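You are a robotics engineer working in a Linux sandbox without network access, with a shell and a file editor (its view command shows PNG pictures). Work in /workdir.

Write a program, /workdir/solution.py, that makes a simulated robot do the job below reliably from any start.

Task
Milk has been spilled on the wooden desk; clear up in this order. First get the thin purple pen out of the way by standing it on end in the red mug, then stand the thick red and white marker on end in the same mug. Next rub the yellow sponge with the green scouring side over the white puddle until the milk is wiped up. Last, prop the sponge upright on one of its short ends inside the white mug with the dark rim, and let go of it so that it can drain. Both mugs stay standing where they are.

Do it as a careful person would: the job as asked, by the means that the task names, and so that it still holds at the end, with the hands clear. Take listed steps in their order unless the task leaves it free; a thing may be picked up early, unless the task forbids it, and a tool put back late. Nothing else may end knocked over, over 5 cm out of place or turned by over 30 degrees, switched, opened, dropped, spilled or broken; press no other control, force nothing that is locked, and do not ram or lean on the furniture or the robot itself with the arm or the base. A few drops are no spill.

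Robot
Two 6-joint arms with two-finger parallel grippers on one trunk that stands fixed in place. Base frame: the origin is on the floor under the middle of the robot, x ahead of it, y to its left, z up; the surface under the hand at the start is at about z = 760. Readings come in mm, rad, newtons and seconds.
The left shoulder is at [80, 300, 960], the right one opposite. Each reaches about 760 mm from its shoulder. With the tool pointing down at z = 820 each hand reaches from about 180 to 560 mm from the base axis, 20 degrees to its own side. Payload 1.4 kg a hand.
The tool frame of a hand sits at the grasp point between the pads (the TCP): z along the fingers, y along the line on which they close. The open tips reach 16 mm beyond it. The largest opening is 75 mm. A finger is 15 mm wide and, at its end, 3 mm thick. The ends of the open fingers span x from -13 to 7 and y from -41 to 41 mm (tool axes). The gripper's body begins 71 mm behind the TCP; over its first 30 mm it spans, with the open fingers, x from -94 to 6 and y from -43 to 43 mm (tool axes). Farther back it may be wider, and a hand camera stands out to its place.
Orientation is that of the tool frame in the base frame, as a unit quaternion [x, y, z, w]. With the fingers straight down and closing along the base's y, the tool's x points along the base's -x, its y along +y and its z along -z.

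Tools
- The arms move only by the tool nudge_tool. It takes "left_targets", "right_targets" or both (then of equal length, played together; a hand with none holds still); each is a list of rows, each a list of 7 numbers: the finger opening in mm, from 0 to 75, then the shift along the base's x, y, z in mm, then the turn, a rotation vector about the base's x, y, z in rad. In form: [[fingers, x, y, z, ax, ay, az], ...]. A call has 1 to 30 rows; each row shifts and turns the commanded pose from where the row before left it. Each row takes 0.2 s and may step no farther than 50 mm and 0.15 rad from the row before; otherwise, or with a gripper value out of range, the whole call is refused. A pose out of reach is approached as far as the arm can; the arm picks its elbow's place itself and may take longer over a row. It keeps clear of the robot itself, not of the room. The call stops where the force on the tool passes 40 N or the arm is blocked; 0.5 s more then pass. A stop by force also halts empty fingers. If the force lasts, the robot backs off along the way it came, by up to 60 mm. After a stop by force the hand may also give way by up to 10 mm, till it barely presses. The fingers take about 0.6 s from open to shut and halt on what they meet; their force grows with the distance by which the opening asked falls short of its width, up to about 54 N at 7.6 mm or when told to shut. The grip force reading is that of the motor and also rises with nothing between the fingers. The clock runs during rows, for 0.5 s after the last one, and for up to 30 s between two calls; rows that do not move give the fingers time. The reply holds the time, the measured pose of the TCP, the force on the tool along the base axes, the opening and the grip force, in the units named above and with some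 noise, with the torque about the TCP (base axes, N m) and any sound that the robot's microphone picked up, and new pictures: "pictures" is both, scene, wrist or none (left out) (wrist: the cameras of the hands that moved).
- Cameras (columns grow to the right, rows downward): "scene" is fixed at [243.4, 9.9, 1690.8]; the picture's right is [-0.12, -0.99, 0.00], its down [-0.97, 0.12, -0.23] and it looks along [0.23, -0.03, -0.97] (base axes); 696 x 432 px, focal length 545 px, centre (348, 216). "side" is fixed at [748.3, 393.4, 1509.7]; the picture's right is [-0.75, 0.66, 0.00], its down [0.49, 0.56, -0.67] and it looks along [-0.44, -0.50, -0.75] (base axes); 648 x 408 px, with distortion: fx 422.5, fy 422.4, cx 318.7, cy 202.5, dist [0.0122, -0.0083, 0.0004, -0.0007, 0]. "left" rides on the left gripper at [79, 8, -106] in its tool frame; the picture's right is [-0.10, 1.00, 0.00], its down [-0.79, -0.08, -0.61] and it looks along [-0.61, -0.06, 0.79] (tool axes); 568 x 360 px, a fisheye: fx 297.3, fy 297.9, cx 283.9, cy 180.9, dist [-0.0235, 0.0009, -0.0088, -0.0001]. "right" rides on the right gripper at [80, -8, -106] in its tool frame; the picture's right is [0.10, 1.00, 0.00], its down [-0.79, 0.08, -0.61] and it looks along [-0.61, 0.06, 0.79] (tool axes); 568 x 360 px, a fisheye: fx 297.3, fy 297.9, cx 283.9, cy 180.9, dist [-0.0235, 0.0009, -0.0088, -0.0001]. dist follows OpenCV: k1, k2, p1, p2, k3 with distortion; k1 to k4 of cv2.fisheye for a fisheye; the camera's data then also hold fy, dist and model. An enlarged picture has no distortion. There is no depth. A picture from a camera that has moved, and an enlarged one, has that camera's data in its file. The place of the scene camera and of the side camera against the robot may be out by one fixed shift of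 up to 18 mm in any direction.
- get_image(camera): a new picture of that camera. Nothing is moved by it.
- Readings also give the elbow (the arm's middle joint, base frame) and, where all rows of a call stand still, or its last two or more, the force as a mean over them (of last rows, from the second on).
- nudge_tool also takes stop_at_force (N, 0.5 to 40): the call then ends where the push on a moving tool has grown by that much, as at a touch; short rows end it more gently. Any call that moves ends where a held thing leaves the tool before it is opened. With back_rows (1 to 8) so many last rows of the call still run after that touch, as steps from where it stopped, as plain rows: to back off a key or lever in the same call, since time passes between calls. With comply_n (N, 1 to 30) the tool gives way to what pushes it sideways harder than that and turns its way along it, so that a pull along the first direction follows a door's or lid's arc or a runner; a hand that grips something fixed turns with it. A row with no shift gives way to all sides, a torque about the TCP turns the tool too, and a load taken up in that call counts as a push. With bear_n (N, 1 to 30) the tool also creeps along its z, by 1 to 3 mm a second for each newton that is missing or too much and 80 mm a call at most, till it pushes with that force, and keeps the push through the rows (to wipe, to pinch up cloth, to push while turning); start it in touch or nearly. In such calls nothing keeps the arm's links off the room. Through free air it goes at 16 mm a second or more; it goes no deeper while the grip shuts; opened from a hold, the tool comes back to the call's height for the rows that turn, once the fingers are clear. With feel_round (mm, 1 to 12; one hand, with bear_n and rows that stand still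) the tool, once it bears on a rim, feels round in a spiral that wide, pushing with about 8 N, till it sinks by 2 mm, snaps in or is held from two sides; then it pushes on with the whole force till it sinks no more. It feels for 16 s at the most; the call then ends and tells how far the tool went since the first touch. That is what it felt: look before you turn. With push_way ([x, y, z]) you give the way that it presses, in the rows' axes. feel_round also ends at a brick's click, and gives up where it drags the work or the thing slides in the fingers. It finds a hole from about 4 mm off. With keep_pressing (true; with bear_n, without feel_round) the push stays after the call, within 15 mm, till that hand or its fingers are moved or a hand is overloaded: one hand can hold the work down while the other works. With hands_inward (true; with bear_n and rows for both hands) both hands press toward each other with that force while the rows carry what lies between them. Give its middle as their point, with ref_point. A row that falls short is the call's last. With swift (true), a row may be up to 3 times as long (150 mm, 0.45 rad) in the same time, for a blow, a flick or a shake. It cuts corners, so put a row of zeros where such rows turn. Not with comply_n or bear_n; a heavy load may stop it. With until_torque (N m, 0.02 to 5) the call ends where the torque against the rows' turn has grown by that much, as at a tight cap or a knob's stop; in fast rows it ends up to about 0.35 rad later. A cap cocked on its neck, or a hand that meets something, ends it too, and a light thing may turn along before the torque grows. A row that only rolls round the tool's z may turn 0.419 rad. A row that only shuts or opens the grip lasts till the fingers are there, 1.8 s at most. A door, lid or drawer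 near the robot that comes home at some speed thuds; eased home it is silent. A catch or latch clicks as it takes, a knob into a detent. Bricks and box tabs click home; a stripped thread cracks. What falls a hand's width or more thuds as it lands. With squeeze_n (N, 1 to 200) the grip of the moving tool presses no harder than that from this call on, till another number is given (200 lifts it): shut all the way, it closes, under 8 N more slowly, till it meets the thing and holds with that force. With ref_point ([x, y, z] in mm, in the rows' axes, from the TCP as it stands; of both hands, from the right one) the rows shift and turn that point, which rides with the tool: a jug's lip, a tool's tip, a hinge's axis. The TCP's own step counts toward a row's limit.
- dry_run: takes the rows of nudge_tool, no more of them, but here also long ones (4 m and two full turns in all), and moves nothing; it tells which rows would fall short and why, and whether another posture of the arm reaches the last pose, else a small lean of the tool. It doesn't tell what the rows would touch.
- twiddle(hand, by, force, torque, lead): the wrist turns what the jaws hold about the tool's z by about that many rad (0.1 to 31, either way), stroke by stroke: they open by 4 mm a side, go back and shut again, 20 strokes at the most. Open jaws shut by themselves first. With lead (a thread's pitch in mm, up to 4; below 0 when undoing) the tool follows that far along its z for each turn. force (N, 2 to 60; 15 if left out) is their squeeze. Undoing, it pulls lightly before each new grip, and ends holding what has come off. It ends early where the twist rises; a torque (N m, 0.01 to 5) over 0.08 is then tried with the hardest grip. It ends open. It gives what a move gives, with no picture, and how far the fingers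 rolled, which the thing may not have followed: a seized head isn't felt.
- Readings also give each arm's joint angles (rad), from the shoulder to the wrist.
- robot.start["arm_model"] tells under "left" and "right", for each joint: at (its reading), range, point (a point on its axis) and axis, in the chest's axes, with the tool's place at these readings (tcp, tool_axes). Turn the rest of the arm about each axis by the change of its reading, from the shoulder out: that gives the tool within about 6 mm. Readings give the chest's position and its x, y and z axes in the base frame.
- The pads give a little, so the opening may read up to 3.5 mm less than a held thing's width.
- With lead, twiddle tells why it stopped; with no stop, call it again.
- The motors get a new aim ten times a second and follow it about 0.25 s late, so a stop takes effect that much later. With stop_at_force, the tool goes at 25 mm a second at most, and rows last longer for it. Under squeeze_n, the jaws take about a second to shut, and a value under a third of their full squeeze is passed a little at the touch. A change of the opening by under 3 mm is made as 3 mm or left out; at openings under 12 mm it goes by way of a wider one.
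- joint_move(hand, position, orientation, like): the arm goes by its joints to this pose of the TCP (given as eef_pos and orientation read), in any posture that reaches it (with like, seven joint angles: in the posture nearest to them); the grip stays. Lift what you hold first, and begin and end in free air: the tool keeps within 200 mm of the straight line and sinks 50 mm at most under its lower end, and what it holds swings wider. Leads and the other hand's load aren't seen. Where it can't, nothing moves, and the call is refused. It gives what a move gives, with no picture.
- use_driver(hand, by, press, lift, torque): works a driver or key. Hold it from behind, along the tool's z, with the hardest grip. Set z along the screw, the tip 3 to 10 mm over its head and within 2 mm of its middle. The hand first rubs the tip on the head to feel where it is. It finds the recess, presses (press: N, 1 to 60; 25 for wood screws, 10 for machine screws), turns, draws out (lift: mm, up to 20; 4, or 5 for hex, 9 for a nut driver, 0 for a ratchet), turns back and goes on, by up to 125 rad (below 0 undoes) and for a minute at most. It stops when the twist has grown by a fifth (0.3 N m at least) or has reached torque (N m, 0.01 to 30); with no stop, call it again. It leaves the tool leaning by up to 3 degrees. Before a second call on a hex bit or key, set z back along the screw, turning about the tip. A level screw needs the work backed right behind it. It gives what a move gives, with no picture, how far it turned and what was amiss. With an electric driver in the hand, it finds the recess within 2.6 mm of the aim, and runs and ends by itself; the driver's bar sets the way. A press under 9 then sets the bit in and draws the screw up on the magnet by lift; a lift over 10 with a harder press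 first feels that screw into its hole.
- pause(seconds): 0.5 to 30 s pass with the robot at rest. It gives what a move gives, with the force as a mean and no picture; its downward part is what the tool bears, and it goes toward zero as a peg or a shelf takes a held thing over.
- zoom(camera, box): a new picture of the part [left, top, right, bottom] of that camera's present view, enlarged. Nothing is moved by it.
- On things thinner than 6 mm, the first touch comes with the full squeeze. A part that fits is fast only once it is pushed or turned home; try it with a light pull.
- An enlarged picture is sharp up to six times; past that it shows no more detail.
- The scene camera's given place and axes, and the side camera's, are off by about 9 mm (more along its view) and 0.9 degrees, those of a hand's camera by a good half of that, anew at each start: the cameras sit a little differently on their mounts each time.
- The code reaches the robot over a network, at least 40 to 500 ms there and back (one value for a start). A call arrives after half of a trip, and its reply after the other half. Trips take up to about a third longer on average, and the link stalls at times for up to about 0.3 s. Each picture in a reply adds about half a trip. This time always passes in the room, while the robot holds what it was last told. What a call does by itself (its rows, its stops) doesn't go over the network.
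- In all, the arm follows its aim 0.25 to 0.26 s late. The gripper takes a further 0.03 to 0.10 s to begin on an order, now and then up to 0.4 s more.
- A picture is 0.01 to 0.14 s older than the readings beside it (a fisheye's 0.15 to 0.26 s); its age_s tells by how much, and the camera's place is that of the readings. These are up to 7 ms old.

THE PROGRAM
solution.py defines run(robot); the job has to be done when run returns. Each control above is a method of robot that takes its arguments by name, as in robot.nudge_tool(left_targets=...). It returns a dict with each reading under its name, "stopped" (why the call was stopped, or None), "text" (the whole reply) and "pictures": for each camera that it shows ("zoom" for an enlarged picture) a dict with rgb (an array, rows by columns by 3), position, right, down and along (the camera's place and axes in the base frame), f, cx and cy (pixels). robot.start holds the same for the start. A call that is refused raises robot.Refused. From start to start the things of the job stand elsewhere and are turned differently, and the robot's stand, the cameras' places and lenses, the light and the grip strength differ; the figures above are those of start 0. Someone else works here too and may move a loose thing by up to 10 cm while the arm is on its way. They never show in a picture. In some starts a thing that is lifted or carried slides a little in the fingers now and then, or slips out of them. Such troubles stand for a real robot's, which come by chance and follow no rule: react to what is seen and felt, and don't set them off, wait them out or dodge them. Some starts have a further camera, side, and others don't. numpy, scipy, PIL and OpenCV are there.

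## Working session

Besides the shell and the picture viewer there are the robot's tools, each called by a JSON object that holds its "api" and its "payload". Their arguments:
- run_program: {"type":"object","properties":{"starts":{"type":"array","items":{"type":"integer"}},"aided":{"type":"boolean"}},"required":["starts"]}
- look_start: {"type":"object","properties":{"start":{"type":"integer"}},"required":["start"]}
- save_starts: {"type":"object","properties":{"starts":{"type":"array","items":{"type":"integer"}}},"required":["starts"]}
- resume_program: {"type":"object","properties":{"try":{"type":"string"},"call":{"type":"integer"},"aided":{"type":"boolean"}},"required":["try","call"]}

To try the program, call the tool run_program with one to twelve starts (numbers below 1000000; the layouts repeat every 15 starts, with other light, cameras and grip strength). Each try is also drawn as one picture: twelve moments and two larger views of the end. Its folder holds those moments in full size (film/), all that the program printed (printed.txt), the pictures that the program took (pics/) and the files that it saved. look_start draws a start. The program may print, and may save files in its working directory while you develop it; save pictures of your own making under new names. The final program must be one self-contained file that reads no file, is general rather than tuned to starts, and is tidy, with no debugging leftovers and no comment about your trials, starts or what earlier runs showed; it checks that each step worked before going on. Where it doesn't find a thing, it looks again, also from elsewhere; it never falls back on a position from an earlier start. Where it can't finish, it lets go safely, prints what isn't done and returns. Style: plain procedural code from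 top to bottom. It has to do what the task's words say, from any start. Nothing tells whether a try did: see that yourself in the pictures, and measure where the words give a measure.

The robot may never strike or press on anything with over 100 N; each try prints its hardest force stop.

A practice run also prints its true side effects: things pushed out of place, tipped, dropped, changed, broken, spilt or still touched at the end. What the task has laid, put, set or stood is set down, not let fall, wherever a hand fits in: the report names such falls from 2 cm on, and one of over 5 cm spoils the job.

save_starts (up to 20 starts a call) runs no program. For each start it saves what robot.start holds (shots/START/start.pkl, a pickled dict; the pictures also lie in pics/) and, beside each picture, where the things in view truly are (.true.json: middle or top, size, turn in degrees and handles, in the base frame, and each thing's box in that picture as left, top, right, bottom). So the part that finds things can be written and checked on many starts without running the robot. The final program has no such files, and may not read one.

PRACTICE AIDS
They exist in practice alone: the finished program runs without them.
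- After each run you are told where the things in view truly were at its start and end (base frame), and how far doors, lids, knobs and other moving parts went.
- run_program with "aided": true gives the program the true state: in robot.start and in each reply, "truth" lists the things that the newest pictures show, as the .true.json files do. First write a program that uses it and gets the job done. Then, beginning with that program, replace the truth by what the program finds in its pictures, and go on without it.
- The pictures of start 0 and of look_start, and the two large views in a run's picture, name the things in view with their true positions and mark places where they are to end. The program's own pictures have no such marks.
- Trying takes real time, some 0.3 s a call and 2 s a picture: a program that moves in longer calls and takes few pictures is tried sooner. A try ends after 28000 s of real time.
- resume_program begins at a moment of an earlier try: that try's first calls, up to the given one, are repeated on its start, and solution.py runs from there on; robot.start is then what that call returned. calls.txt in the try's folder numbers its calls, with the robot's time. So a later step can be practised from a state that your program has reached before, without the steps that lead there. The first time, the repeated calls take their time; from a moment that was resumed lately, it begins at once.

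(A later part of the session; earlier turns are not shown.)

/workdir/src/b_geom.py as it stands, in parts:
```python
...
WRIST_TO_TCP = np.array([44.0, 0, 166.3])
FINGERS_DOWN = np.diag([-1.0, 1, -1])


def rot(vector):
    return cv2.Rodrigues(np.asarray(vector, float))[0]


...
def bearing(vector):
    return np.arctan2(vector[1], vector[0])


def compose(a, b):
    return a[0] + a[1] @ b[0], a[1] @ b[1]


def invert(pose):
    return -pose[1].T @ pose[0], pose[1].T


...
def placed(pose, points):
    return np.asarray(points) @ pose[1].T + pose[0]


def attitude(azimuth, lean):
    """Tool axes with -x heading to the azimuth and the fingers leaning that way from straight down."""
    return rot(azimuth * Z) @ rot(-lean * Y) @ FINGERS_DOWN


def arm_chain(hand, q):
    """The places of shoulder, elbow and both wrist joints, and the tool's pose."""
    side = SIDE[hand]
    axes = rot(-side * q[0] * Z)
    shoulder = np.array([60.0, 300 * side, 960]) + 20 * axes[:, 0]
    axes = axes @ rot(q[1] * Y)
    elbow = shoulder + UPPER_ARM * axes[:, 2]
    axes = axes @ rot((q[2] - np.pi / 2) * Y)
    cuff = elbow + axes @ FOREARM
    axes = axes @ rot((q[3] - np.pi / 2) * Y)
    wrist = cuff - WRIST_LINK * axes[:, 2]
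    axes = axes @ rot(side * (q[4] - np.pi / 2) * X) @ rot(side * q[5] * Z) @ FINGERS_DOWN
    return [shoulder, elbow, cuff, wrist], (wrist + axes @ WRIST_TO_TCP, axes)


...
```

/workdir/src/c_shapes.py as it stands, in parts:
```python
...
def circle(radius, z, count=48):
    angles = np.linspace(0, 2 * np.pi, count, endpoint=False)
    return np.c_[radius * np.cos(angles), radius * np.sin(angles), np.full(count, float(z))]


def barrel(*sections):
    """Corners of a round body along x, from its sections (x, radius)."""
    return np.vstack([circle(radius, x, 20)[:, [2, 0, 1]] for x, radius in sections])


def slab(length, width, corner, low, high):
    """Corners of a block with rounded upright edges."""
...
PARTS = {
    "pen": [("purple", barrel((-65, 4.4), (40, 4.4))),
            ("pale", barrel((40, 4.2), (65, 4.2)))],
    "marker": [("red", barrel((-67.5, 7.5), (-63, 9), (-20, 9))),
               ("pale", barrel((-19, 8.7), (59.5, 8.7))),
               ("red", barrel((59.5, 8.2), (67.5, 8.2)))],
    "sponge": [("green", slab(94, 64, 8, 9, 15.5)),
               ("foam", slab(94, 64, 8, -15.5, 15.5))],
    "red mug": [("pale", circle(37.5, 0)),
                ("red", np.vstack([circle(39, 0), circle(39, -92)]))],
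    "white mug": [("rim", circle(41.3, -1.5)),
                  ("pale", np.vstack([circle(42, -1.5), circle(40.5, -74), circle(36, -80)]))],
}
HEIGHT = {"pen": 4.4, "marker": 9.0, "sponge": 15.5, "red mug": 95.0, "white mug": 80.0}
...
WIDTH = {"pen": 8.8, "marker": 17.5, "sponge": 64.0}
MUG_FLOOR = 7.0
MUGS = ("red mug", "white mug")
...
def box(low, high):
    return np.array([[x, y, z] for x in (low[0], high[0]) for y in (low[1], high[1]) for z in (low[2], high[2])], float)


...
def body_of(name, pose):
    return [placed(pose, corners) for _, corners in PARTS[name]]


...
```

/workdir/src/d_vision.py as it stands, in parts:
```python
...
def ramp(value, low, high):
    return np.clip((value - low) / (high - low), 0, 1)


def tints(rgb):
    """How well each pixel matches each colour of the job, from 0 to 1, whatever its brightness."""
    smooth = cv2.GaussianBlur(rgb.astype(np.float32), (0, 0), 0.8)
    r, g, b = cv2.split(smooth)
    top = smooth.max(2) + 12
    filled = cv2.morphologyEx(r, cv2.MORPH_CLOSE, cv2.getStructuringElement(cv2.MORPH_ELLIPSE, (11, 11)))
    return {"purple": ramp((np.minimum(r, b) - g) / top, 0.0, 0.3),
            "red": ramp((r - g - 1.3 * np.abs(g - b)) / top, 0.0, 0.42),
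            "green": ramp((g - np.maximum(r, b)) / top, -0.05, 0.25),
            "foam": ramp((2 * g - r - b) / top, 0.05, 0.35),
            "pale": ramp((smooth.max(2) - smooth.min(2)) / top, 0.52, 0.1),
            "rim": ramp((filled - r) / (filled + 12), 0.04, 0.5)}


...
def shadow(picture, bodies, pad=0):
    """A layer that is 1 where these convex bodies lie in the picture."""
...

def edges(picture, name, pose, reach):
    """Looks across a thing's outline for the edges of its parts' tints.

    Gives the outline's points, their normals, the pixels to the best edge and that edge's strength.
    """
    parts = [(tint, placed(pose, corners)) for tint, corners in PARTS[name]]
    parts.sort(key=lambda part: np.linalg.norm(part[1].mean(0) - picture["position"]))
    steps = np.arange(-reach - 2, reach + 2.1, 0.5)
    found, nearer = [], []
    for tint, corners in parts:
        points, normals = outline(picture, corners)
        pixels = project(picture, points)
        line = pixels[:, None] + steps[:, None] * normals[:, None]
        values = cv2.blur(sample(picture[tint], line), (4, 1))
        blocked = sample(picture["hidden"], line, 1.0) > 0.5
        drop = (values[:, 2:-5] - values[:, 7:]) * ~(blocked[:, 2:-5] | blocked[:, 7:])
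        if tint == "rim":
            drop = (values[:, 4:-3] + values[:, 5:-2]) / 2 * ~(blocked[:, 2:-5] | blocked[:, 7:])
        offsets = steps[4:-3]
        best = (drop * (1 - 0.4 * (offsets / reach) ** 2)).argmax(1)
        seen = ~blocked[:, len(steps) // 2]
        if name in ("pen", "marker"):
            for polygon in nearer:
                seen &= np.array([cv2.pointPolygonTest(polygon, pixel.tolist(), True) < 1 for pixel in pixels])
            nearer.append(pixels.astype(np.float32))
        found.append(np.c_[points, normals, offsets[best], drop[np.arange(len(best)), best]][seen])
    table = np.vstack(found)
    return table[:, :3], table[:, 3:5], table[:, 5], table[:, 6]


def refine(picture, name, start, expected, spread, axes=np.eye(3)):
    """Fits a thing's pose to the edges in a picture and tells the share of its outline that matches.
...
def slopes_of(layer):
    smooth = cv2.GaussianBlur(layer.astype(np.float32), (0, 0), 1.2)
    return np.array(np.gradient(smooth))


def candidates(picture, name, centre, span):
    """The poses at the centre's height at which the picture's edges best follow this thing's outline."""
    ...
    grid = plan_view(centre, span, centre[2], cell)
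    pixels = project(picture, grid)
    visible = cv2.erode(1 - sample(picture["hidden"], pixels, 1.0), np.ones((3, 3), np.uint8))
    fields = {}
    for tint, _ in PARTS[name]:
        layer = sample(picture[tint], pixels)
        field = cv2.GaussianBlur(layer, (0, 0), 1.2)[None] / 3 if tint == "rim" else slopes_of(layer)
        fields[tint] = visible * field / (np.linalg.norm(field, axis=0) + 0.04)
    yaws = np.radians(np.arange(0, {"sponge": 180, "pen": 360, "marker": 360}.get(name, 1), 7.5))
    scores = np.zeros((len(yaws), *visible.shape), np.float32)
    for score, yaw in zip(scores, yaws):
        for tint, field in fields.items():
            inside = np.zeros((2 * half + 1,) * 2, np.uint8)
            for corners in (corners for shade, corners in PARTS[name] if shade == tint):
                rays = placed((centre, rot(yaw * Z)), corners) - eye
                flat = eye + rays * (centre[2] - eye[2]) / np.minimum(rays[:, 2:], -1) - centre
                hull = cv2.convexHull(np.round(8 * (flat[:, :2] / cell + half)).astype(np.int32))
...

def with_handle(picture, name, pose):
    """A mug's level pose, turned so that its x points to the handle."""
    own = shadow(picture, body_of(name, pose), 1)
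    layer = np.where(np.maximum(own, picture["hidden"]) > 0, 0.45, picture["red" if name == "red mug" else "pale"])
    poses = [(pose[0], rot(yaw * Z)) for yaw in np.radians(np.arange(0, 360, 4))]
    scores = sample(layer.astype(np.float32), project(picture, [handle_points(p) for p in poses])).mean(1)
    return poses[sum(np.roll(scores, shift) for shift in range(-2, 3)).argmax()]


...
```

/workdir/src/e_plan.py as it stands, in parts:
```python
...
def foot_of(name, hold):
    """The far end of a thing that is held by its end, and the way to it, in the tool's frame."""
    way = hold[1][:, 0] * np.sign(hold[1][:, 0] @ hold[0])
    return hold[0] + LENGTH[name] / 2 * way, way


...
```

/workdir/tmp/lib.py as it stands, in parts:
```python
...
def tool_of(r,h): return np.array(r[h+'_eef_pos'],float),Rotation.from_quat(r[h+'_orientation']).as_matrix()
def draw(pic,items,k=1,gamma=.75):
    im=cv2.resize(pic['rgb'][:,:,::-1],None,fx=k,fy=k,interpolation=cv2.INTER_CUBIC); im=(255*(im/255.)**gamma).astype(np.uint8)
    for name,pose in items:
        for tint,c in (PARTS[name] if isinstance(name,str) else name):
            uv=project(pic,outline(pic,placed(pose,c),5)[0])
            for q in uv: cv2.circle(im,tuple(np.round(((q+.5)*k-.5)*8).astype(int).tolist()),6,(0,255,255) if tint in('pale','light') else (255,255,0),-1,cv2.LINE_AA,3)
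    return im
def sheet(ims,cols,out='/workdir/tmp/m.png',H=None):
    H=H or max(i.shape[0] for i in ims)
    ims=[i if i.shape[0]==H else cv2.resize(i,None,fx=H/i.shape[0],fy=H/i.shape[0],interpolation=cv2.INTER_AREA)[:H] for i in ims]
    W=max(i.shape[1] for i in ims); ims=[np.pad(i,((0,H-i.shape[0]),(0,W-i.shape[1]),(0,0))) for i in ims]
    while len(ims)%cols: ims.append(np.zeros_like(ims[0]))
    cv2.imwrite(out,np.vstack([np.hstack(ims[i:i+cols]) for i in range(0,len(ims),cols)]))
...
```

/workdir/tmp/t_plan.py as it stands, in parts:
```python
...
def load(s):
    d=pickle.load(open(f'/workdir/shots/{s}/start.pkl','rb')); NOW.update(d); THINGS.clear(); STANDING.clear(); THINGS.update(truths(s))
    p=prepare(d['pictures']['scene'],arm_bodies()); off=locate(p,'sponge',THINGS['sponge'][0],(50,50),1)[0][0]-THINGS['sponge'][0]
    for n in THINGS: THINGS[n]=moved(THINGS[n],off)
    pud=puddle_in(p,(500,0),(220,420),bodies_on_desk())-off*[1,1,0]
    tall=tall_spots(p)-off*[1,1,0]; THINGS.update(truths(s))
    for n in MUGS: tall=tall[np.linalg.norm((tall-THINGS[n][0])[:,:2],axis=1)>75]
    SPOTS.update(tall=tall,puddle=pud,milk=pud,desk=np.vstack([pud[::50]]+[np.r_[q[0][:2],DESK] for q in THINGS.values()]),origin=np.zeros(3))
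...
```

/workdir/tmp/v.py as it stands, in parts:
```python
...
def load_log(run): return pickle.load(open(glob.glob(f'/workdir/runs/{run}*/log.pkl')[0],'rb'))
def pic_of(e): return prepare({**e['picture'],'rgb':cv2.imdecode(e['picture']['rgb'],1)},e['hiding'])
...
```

```bash
cd /workdir; cat > tmp/t2.py <<'EOF'
from v import *
L,M=load_log('008')
for i,e in enumerate(L):
    if e['picture'].get('model') and 'stand_in_mug' in e['where']:
        h='left' if np.linalg.norm(e['picture']['position']-e['now']['left_eef_pos'])<200 else 'right'
        t=tool_of(e['now'],h); pic=pic_of(e)
        for k,n,p,q in e['fits']:
            if k=='held': pic={**pic,'hidden':np.maximum(pic['hidden'],shadow(pic,body_of(n,p),3))}
            if k!='locate': continue
            lv=(p[0],rot(bearing(p[1][:,0])*Z))
            p2,q2=refine(pic,n,p,lv,[60,60,20,.15,.15,.5]); p2,q2=refine(pic,n,p2,lv,[60,60,20,.15,.15,.5])
            up=p2[1][:,2]; above=(t[0]-p2[0])@up; flat=p2[0]+above*(up-Z)
            print(i,h,n,f'{q:.2f} {q2:.2f}',t[0],p[0],np.degrees(p[1][:2,2]),'| free',p2[0],np.degrees(up[:2]),'lev',flat)
EOF
python tmp/t2.py; python - <<'EOF'
import json
t=json.load(open('/workdir/shots/0/pics/000_scene.true.json'))
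for th in t['things']:
    if th['name'] in('enamel mug','mug','sponge'): print({k:v for k,v in th.items() if k!='box'})
EOF
```

```text
8 left red mug 0.72 0.73 [ 488.1   63.6 1034.3] [533.5 102.7 867.1] [-0.   0.5] | free [534.3 104.2 863.5] [-0.9  2.5] lev [531.8 111.6 863.3]
9 left red mug 0.69 0.69 [ 499.5   99.5 1017.8] [539.3 110.  866.8] [-1.1 -0.7] | free [539.3 110.2 865.9] [-2.4 -0. ] lev [532.7 110.1 865.7]
10 left red mug 0.73 0.73 [508.7 110.8 990.8] [538.6 112.5 865.6] [-1.5 -0.8] | free [538.3 112.7 865.3] [-3.3  0.9] lev [531.1 114.7 865. ]
11 left red mug 0.83 0.83 [512.4 109.  959.7] [535.6 115.9 865.5] [-0.8  0.3] | free [534.9 116.4 865.6] [-4.   3.4] lev [528.3 122.  865.2]
12 left red mug 0.90 0.89 [522.1 105.6 886.1] [528.5 123.2 861.5] [-3.7  4.2] | free [528.2 123.7 861.9] [-4.8  6.7] lev [526.3 126.3 861.6]
13 left red mug 0.73 0.74 [522.5 105.8 939.2] [536.6 118.3 859.4] [-2.8 -2.2] | free [535.8 118.6 859.7] [-4.8 -1.4] lev [529.  116.7 859.4]
22 left red mug 0.58 0.60 [ 459.6   92.3 1022.2] [542.  107.8 850.3] [-0.6  1.8] | free [541.8 109.2 850.3] [-1.7  5. ] lev [536.8 124.3 849.5]
23 left red mug 0.66 0.74 [ 502.5  115.  1017.8] [542.8 111.  850.3] [-0.2  0.4] | free [542.5 110.9 850.4] [-4.5  5.6] lev [529.1 127.4 849.1]
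24 left red mug 0.65 0.74 [504.7 113.8 981.4] [541.4 113.2 850.6] [-0.6  2.1] | free [539.3 115.3 851.1] [-4.7  5.6] lev [528.5 128.2 850. ]
25 left red mug 0.68 0.65 [509.1 120.7 975. ] [538.9 116.1 850.8] [0.4 1.1] | free [539.3 115.9 849.7] [-2.6  3.3] lev [533.6 123.1 849.4]
26 left red mug 0.64 0.61 [506.9 122.4 969.2] [537.9 117.6 850.7] [-0.3 -0.5] | free [538.4 117.1 850.4] [-0.9 -1. ] lev [536.4 115.1 850.4]
27 left red mug 0.67 0.65 [511.  120.6 955.2] [536.8 118.3 850.7] [ 0.1 -0. ] | free [536.6 118.6 850.7] [-0.   0.1] lev [536.6 118.8 850.7]
28 left red mug 0.88 0.88 [527.2 115.1 885. ] [528.7 124.7 860.5] [-3.5  4.8] | free [528.3 125.2 860.1] [-6.   6.3] lev [525.9 127.8 859.9]
29 left red mug 0.74 0.75 [528.5 116.4 939.4] [536.5 119.3 859. ] [-0.7 -1. ] | free [536.3 119.3 858.9] [-1.6 -0.9] lev [534.  118.  858.9]
111 right white mug 0.88 0.88 [ 513.7 -281.2  974. ] [ 517.1 -215.5  850.2] [-0.7  0.1] | free [ 517.  -218.7  854.8] [ 0.3 -1.4] lev [ 517.7 -221.6  854.8]
112 right white mug 0.64 0.61 [ 511.2 -221.6  979.5] [ 517.5 -213.2  850.9] [-0.  0.] | free [ 517.3 -213.   853. ] [-0.2  0.1] lev [ 517.  -212.7  853. ]
113 right white mug 0.76 0.74 [ 512.2 -217.6  961. ] [ 517.4 -213.   851.7] [-0.1  0. ] | free [ 517.2 -212.7  853.8] [-0.3  0. ] lev [ 516.6 -212.7  853.8]
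114 right white mug 0.80 0.79 [ 512.9 -217.9  927.6] [ 517.4 -213.6  849.4] [ 0.1 -0.1] | free [ 517.5 -213.8  848.3] [-0.2 -0.7] lev [ 517.2 -214.8  848.3]
115 right white mug 0.92 0.92 [ 514.6 -218.5  868.2] [ 518.2 -215.3  845.1] [1. 1.] | free [ 518.4 -215.2  845.4] [2.7 1.5] lev [ 519.5 -214.6  845.4]
116 right white mug 0.77 0.77 [ 511.  -218.   920.9] [ 517.9 -214.4  847.9] [ 0.2 -0.3] | free [ 518.  -214.5  848. ] [ 1.1 -0.8] lev [ 519.4 -215.4  847.9]
{'name': 'mug', 'centre': [579.0, 118.0, 807.0], 'size': [116.0, 78.0, 95.0], 'yaw': 12.0, 'tilt': 0, 'foot_top_z': [760.0, 855.0], 'handles': [[632.0, 129.0, 815.0]]}
{'name': 'sponge', 'centre': [603.0, -89.0, 776.0], 'corners': [[649.0, -60.0, 777.0], [559.0, -58.0, 763.0], [558.0, -118.0, 777.0], [647.0, -120.0, 789.0]], 'top_z': 792.0}
{'name': 'enamel mug', 'centre': [529.0, -210.0, 800.0], 'size': [118.0, 86.0, 80.0], 'yaw': 41.0, 'tilt': 0, 'foot_top_z': [760.0, 840.0], 'handles': [[572.0, -173.0, 811.0]]}
```

```bash
cd /workdir; python tmp/v.py 008 4 300 '7:13,21:27' ; echo done
```

```text
done
```

View /workdir/tmp/m.png

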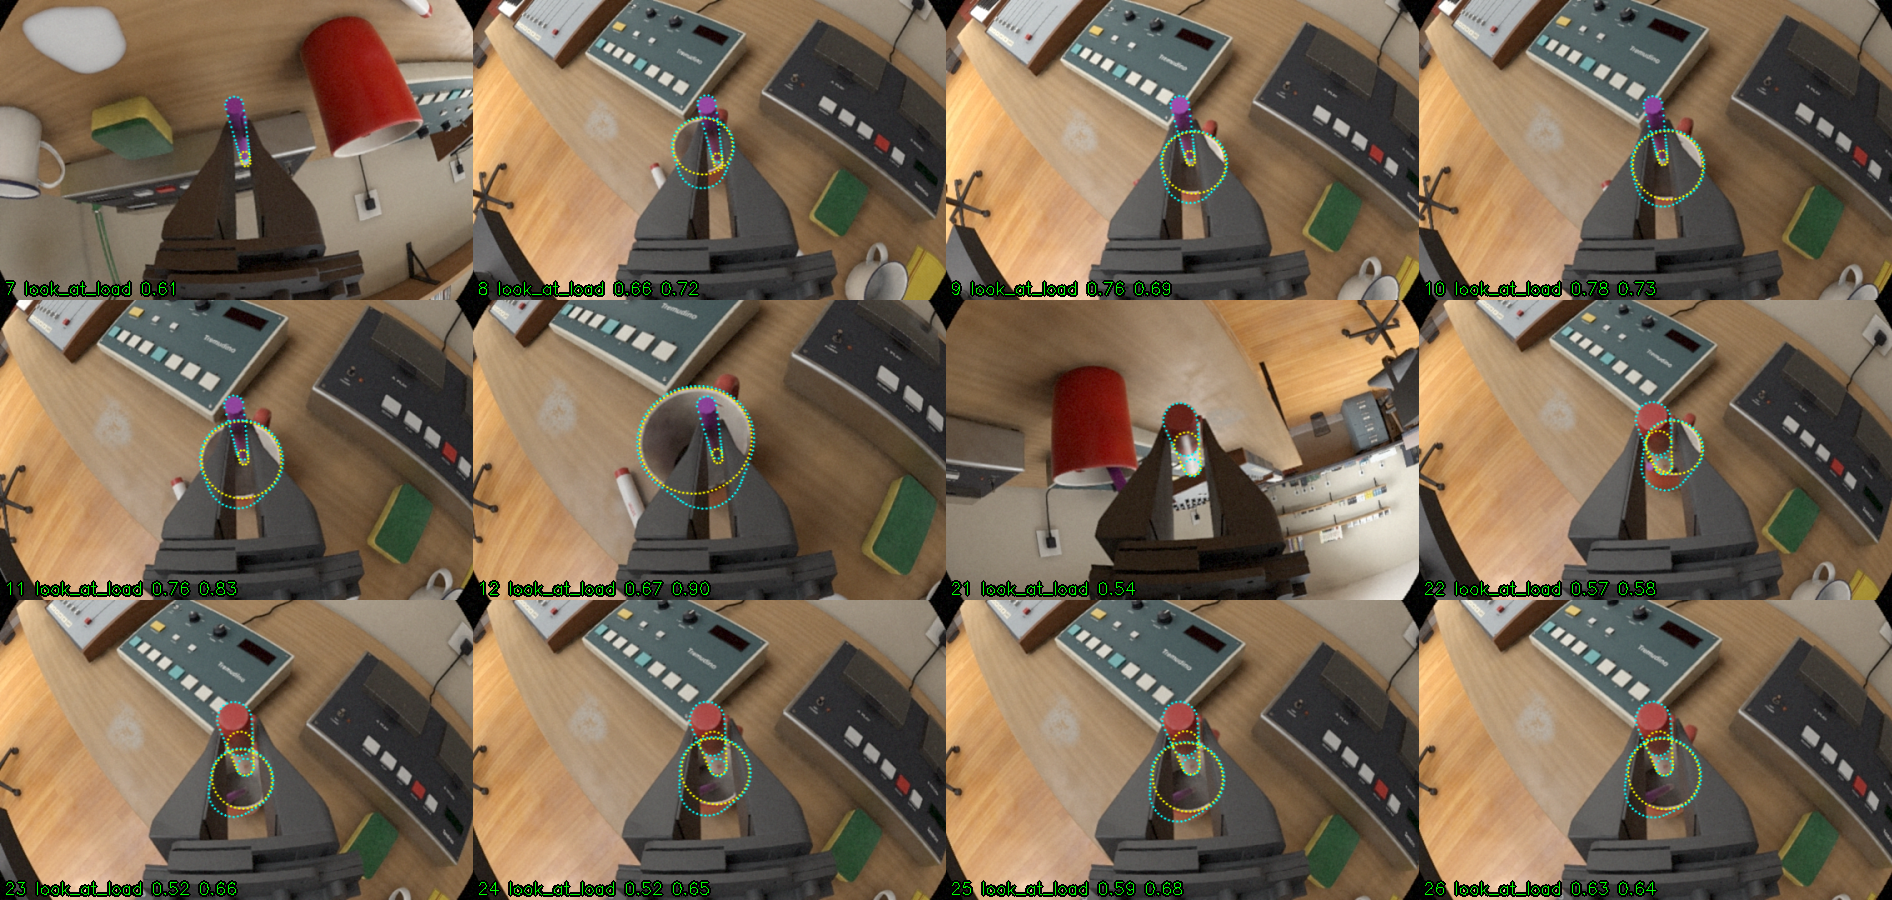

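```bash
cd /workdir; cp -r src tmp/src_008; python - <<'EOF'
import re
def sub(f,a,b,n=1):
    s=open(f).read(); assert s.count(a)>=1,(f,a); assert n==0 or s.count(a)==n,(f,a,s.count(a)); open(f,'w').write(s.replace(a,b))
g='src/b_geom.py'
sub(g,'''FINGERS_DOWN = np.diag([-1.0, 1, -1])
''','''FINGERS_DOWN = np.diag([-1.0, 1, -1])
LEVEL = {hand: np.eye(3) for hand in SIDE}  # turns a hand's read orientation into the one that its camera shows
''')
sub(g,'''def attitude(''','''def levelling(pose):
    """The small turn that sets a resting thing level."""
    axis = pose[1][:, np.abs(pose[1][2]).argmax()]
    return rot(np.cross(axis * np.sign(axis[2]), Z))


def attitude(''')
sub(g,"(wrist + axes @ WRIST_TO_TCP, axes)","(wrist + axes @ WRIST_TO_TCP, LEVEL[hand] @ axes)")
sub(g,'''    side = SIDE[hand]
    wrist = pose[0] - pose[1] @ WRIST_TO_TCP - [60, 300 * side, 960]
    yaw = bearing(wrist)
    axes = rot(-yaw * Z) @ pose[1]
''','''    side, axes = SIDE[hand], LEVEL[hand].T @ pose[1]
    wrist = pose[0] - axes @ WRIST_TO_TCP - [60, 300 * side, 960]
    yaw = bearing(wrist)
    axes = rot(-yaw * Z) @ axes
''')
c='src/c_shapes.py'
sub(c,'''    "sponge": [("green", slab(94, 64, 8, 9, 15.5)),
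               ("foam", slab(94, 64, 8, -15.5, 15.5))],
''','''    "sponge": [("green", slab(94, 64, 8, 9, 15.5)),
               ("foam", slab(94, 64, 8, -15.5, 15.5)),
               ("yellow", slab(94, 64, 8, -15.5, 9))],
    "pinched sponge": [("yellow", box((-47, -25, -15.5), (-42, 25, 9))),
                       ("dim foam", np.vstack([box((-47, -25, -15.5), (-42, 25, 15.5)),
                                               slab(50, 64, 8, -15.5, 15.5) + 22 * X]))],
''')
s=open(c).read()
m=re.search(r'def box\(low, high\):\n.*\n\n\n',s); s=s.replace(m[0],''); s=s.replace('def barrel(',m[0]+'def barrel('); open(c,'w').write(s)
sub(c,"MUG_FLOOR = 7.0","MUG_FLOOR = 5.0")
v='src/d_vision.py'
sub(v,'''    return {"purple"''','''    green, foam = ramp((g - np.maximum(r, b)) / top, -0.05, 0.25), ramp((2 * g - r - b) / top, 0.05, 0.35)
    return {"green": green, "foam": foam, "yellow": foam * (1 - green), "dim foam": ramp(foam, 0, 0.5),
            "purple"''')
sub(v,'''            "green": ramp((g - np.maximum(r, b)) / top, -0.05, 0.25),
            "foam": ramp((2 * g - r - b) / top, 0.05, 0.35),
''','')
sub(v,'''def edges(picture''','''def parts_seen(picture, name, pose):
    """A thing's parts with their tints, the nearest first; the sponge's far layer is left out."""
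    parts = [(tint, placed(pose, corners)) for tint, corners in PARTS[name]]
    parts.sort(key=lambda part: np.linalg.norm(part[1].mean(0) - picture["position"]))
    return parts[:2] if name == "sponge" else parts


def edges(picture''')
sub(v,'''    parts = [(tint, placed(pose, corners)) for tint, corners in PARTS[name]]
    parts.sort(key=lambda part: np.linalg.norm(part[1].mean(0) - picture["position"]))
    steps = np.arange(-reach - 2, reach + 2.1, 0.5)
    found, nearer = [], []
    for tint, corners in parts:
''','''    steps = np.arange(-reach - 2, reach + 2.1, 0.5)
    found, nearer = [], []
    for tint, corners in parts_seen(picture, name, pose):
''')
s=open(v).read()
a=s.index('    yaws = np.radians(np.arange(0, {"sponge"'); b=s.index('def with_handle')
s=s[:a]+'''    turns = [rot(yaw * Z) for yaw in np.radians(np.arange(0, 1 if name in MUGS else 360, 7.5))]
    if name == "sponge":
        turns = [turn @ side_up for turn in turns[:24] for side_up in (np.eye(3), rot(np.pi * X))]
    scores = np.zeros((len(turns), *visible.shape), np.float32)
    for score, turn in zip(scores, turns):
        parts = parts_seen(picture, name, (centre, turn))
        for tint in {tint for tint, _ in parts}:
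            inside = np.zeros((2 * half + 1,) * 2, np.uint8)
            for rays in (corners - eye for shade, corners in parts if shade == tint):
                flat = eye + rays * (centre[2] - eye[2]) / np.minimum(rays[:, 2:], -1) - centre
                hull = cv2.convexHull(np.round(8 * (flat[:, :2] / cell + half)).astype(np.int32))
                cv2.fillConvexPoly(inside, hull, 1, shift=3)
            kernels = slopes_of(inside)
            if tint == "rim":
                kernels = np.linalg.norm(kernels, axis=0)[None]
            for layer, kernel in zip(fields[tint], kernels):
                score += cv2.filter2D(layer, -1, kernel, borderType=cv2.BORDER_CONSTANT)
    best, poses = scores.max(0), []
    for _ in range(4):
        row, column = np.unravel_index(best.argmax(), best.shape)
        poses.append((grid[row, column], turns[scores[:, row, column].argmax()]))
        cv2.circle(best, (int(column), int(row)), 15, -9, -1)
    return poses


def locate(picture, name, near, span, doubts, last=None):
    """The best fitting pose of a thing that rests on the desk around a place, and how well it fits.

    The doubts tell how far its height and its tilt may seem off. With no span, it is sought only at its last pose.
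    """
    spread = [60, 60, doubts[0], doubts[1], doubts[1], 0.5]
    starts = ([last] if last else []) + (candidates(picture, name, near, span) if span[0] else [])
    fits = [refine(picture, name, pose, (np.r_[pose[0][:2], near[2]], levelling(pose) @ pose[1]), spread)
            for pose in starts]
    return max(fits, key=lambda fit: fit[1] + (0.05 if last and fit is fits[0] else 0))


'''+s[b:]
open(v,'w').write(s)
EOF
cat > tmp/t3.py <<'EOF'
from v import *
L,M=load_log('008')
ims=[]
hold=L[110]['held']['right'][1]
for i in range(110,116):
    e=L[i]; pic=pic_of(e); pose=tool_of(e['now'],'right')
    pad=np.array([-3.,0,2])
    starts=[compose((slide*hold[1][:,0]+pad-rot(p*Y)@pad,rot(p*Y)),hold) for p,slide in ((0,0),(-.15,0),(.15,0),(-.35,0),(.35,0),(0,-12),(0,12))]
    fits=[refine(pic,'pinched sponge',compose(pose,s),compose(pose,s),[6,3,6,.08,.15,.08],pose[1]) for s in starts]
    def d(f):
        h=compose(invert(pose),f[0]); ft,w=foot_of('sponge',h); return f"{f[1]:.2f}/{np.degrees(np.arctan2(-w[0],w[2])):.0f}"
    sc=[q-(.05 if k else 0) for k,(_,q) in enumerate(fits)]; best=fits[np.argmax(sc)]
    hold=compose(invert(pose),best[0]); print(i,[d(f) for f in fits],hold[0],foot_of('sponge',hold)[0],best[0][0])
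    ims.append(draw(pic,[('pinched sponge',best[0])],3)[300:800,580:1180])
sheet(ims,3)
EOF
python tmp/t3.py
```

```text
110 ['0.88/53', '0.71/64', '0.88/53', '0.71/66', '0.88/52', '0.87/52', '0.88/53'] [-30.2   0.8  29.3] [-67.5   1.1  57.9] [453.6  27.6 850. ]
111 ['0.80/53', '0.82/63', '0.72/28', '0.84/64', '0.83/53', '0.74/55', '0.80/53'] [-27.3  -0.9  28.5] [-65.   -1.2  56.6] [ 514.1 -276.2  934.8]
112 ['0.91/53', '0.92/53', '0.90/53', '0.67/77', '0.65/77', '0.92/53', '0.90/53'] [-28.2  -0.6  29.4] [-65.9  -0.5  57.5] [ 511.6 -220.4  938.8]
113 ['0.91/54', '0.91/54', '0.91/53', '0.63/80', '0.70/72', '0.92/53', '0.90/53'] [-28.4  -0.5  29.1] [-66.2  -0.7  57.1] [ 513.4 -217.   920.3]
114 ['0.89/54', '0.91/54', '0.89/54', '0.63/76', '0.62/83', '0.93/53', '0.90/54'] [-28.4  -0.4  29.4] [-66.2  -0.6  57.3] [ 514.5 -217.2  886.7]
115 ['0.85/51', '0.73/61', '0.85/51', '0.73/62', '0.72/59', '0.85/51', '0.85/51'] [-25.1  -1.4  28.4] [-61.6  -1.5  58.1] [ 515.7 -216.   830.4]
```

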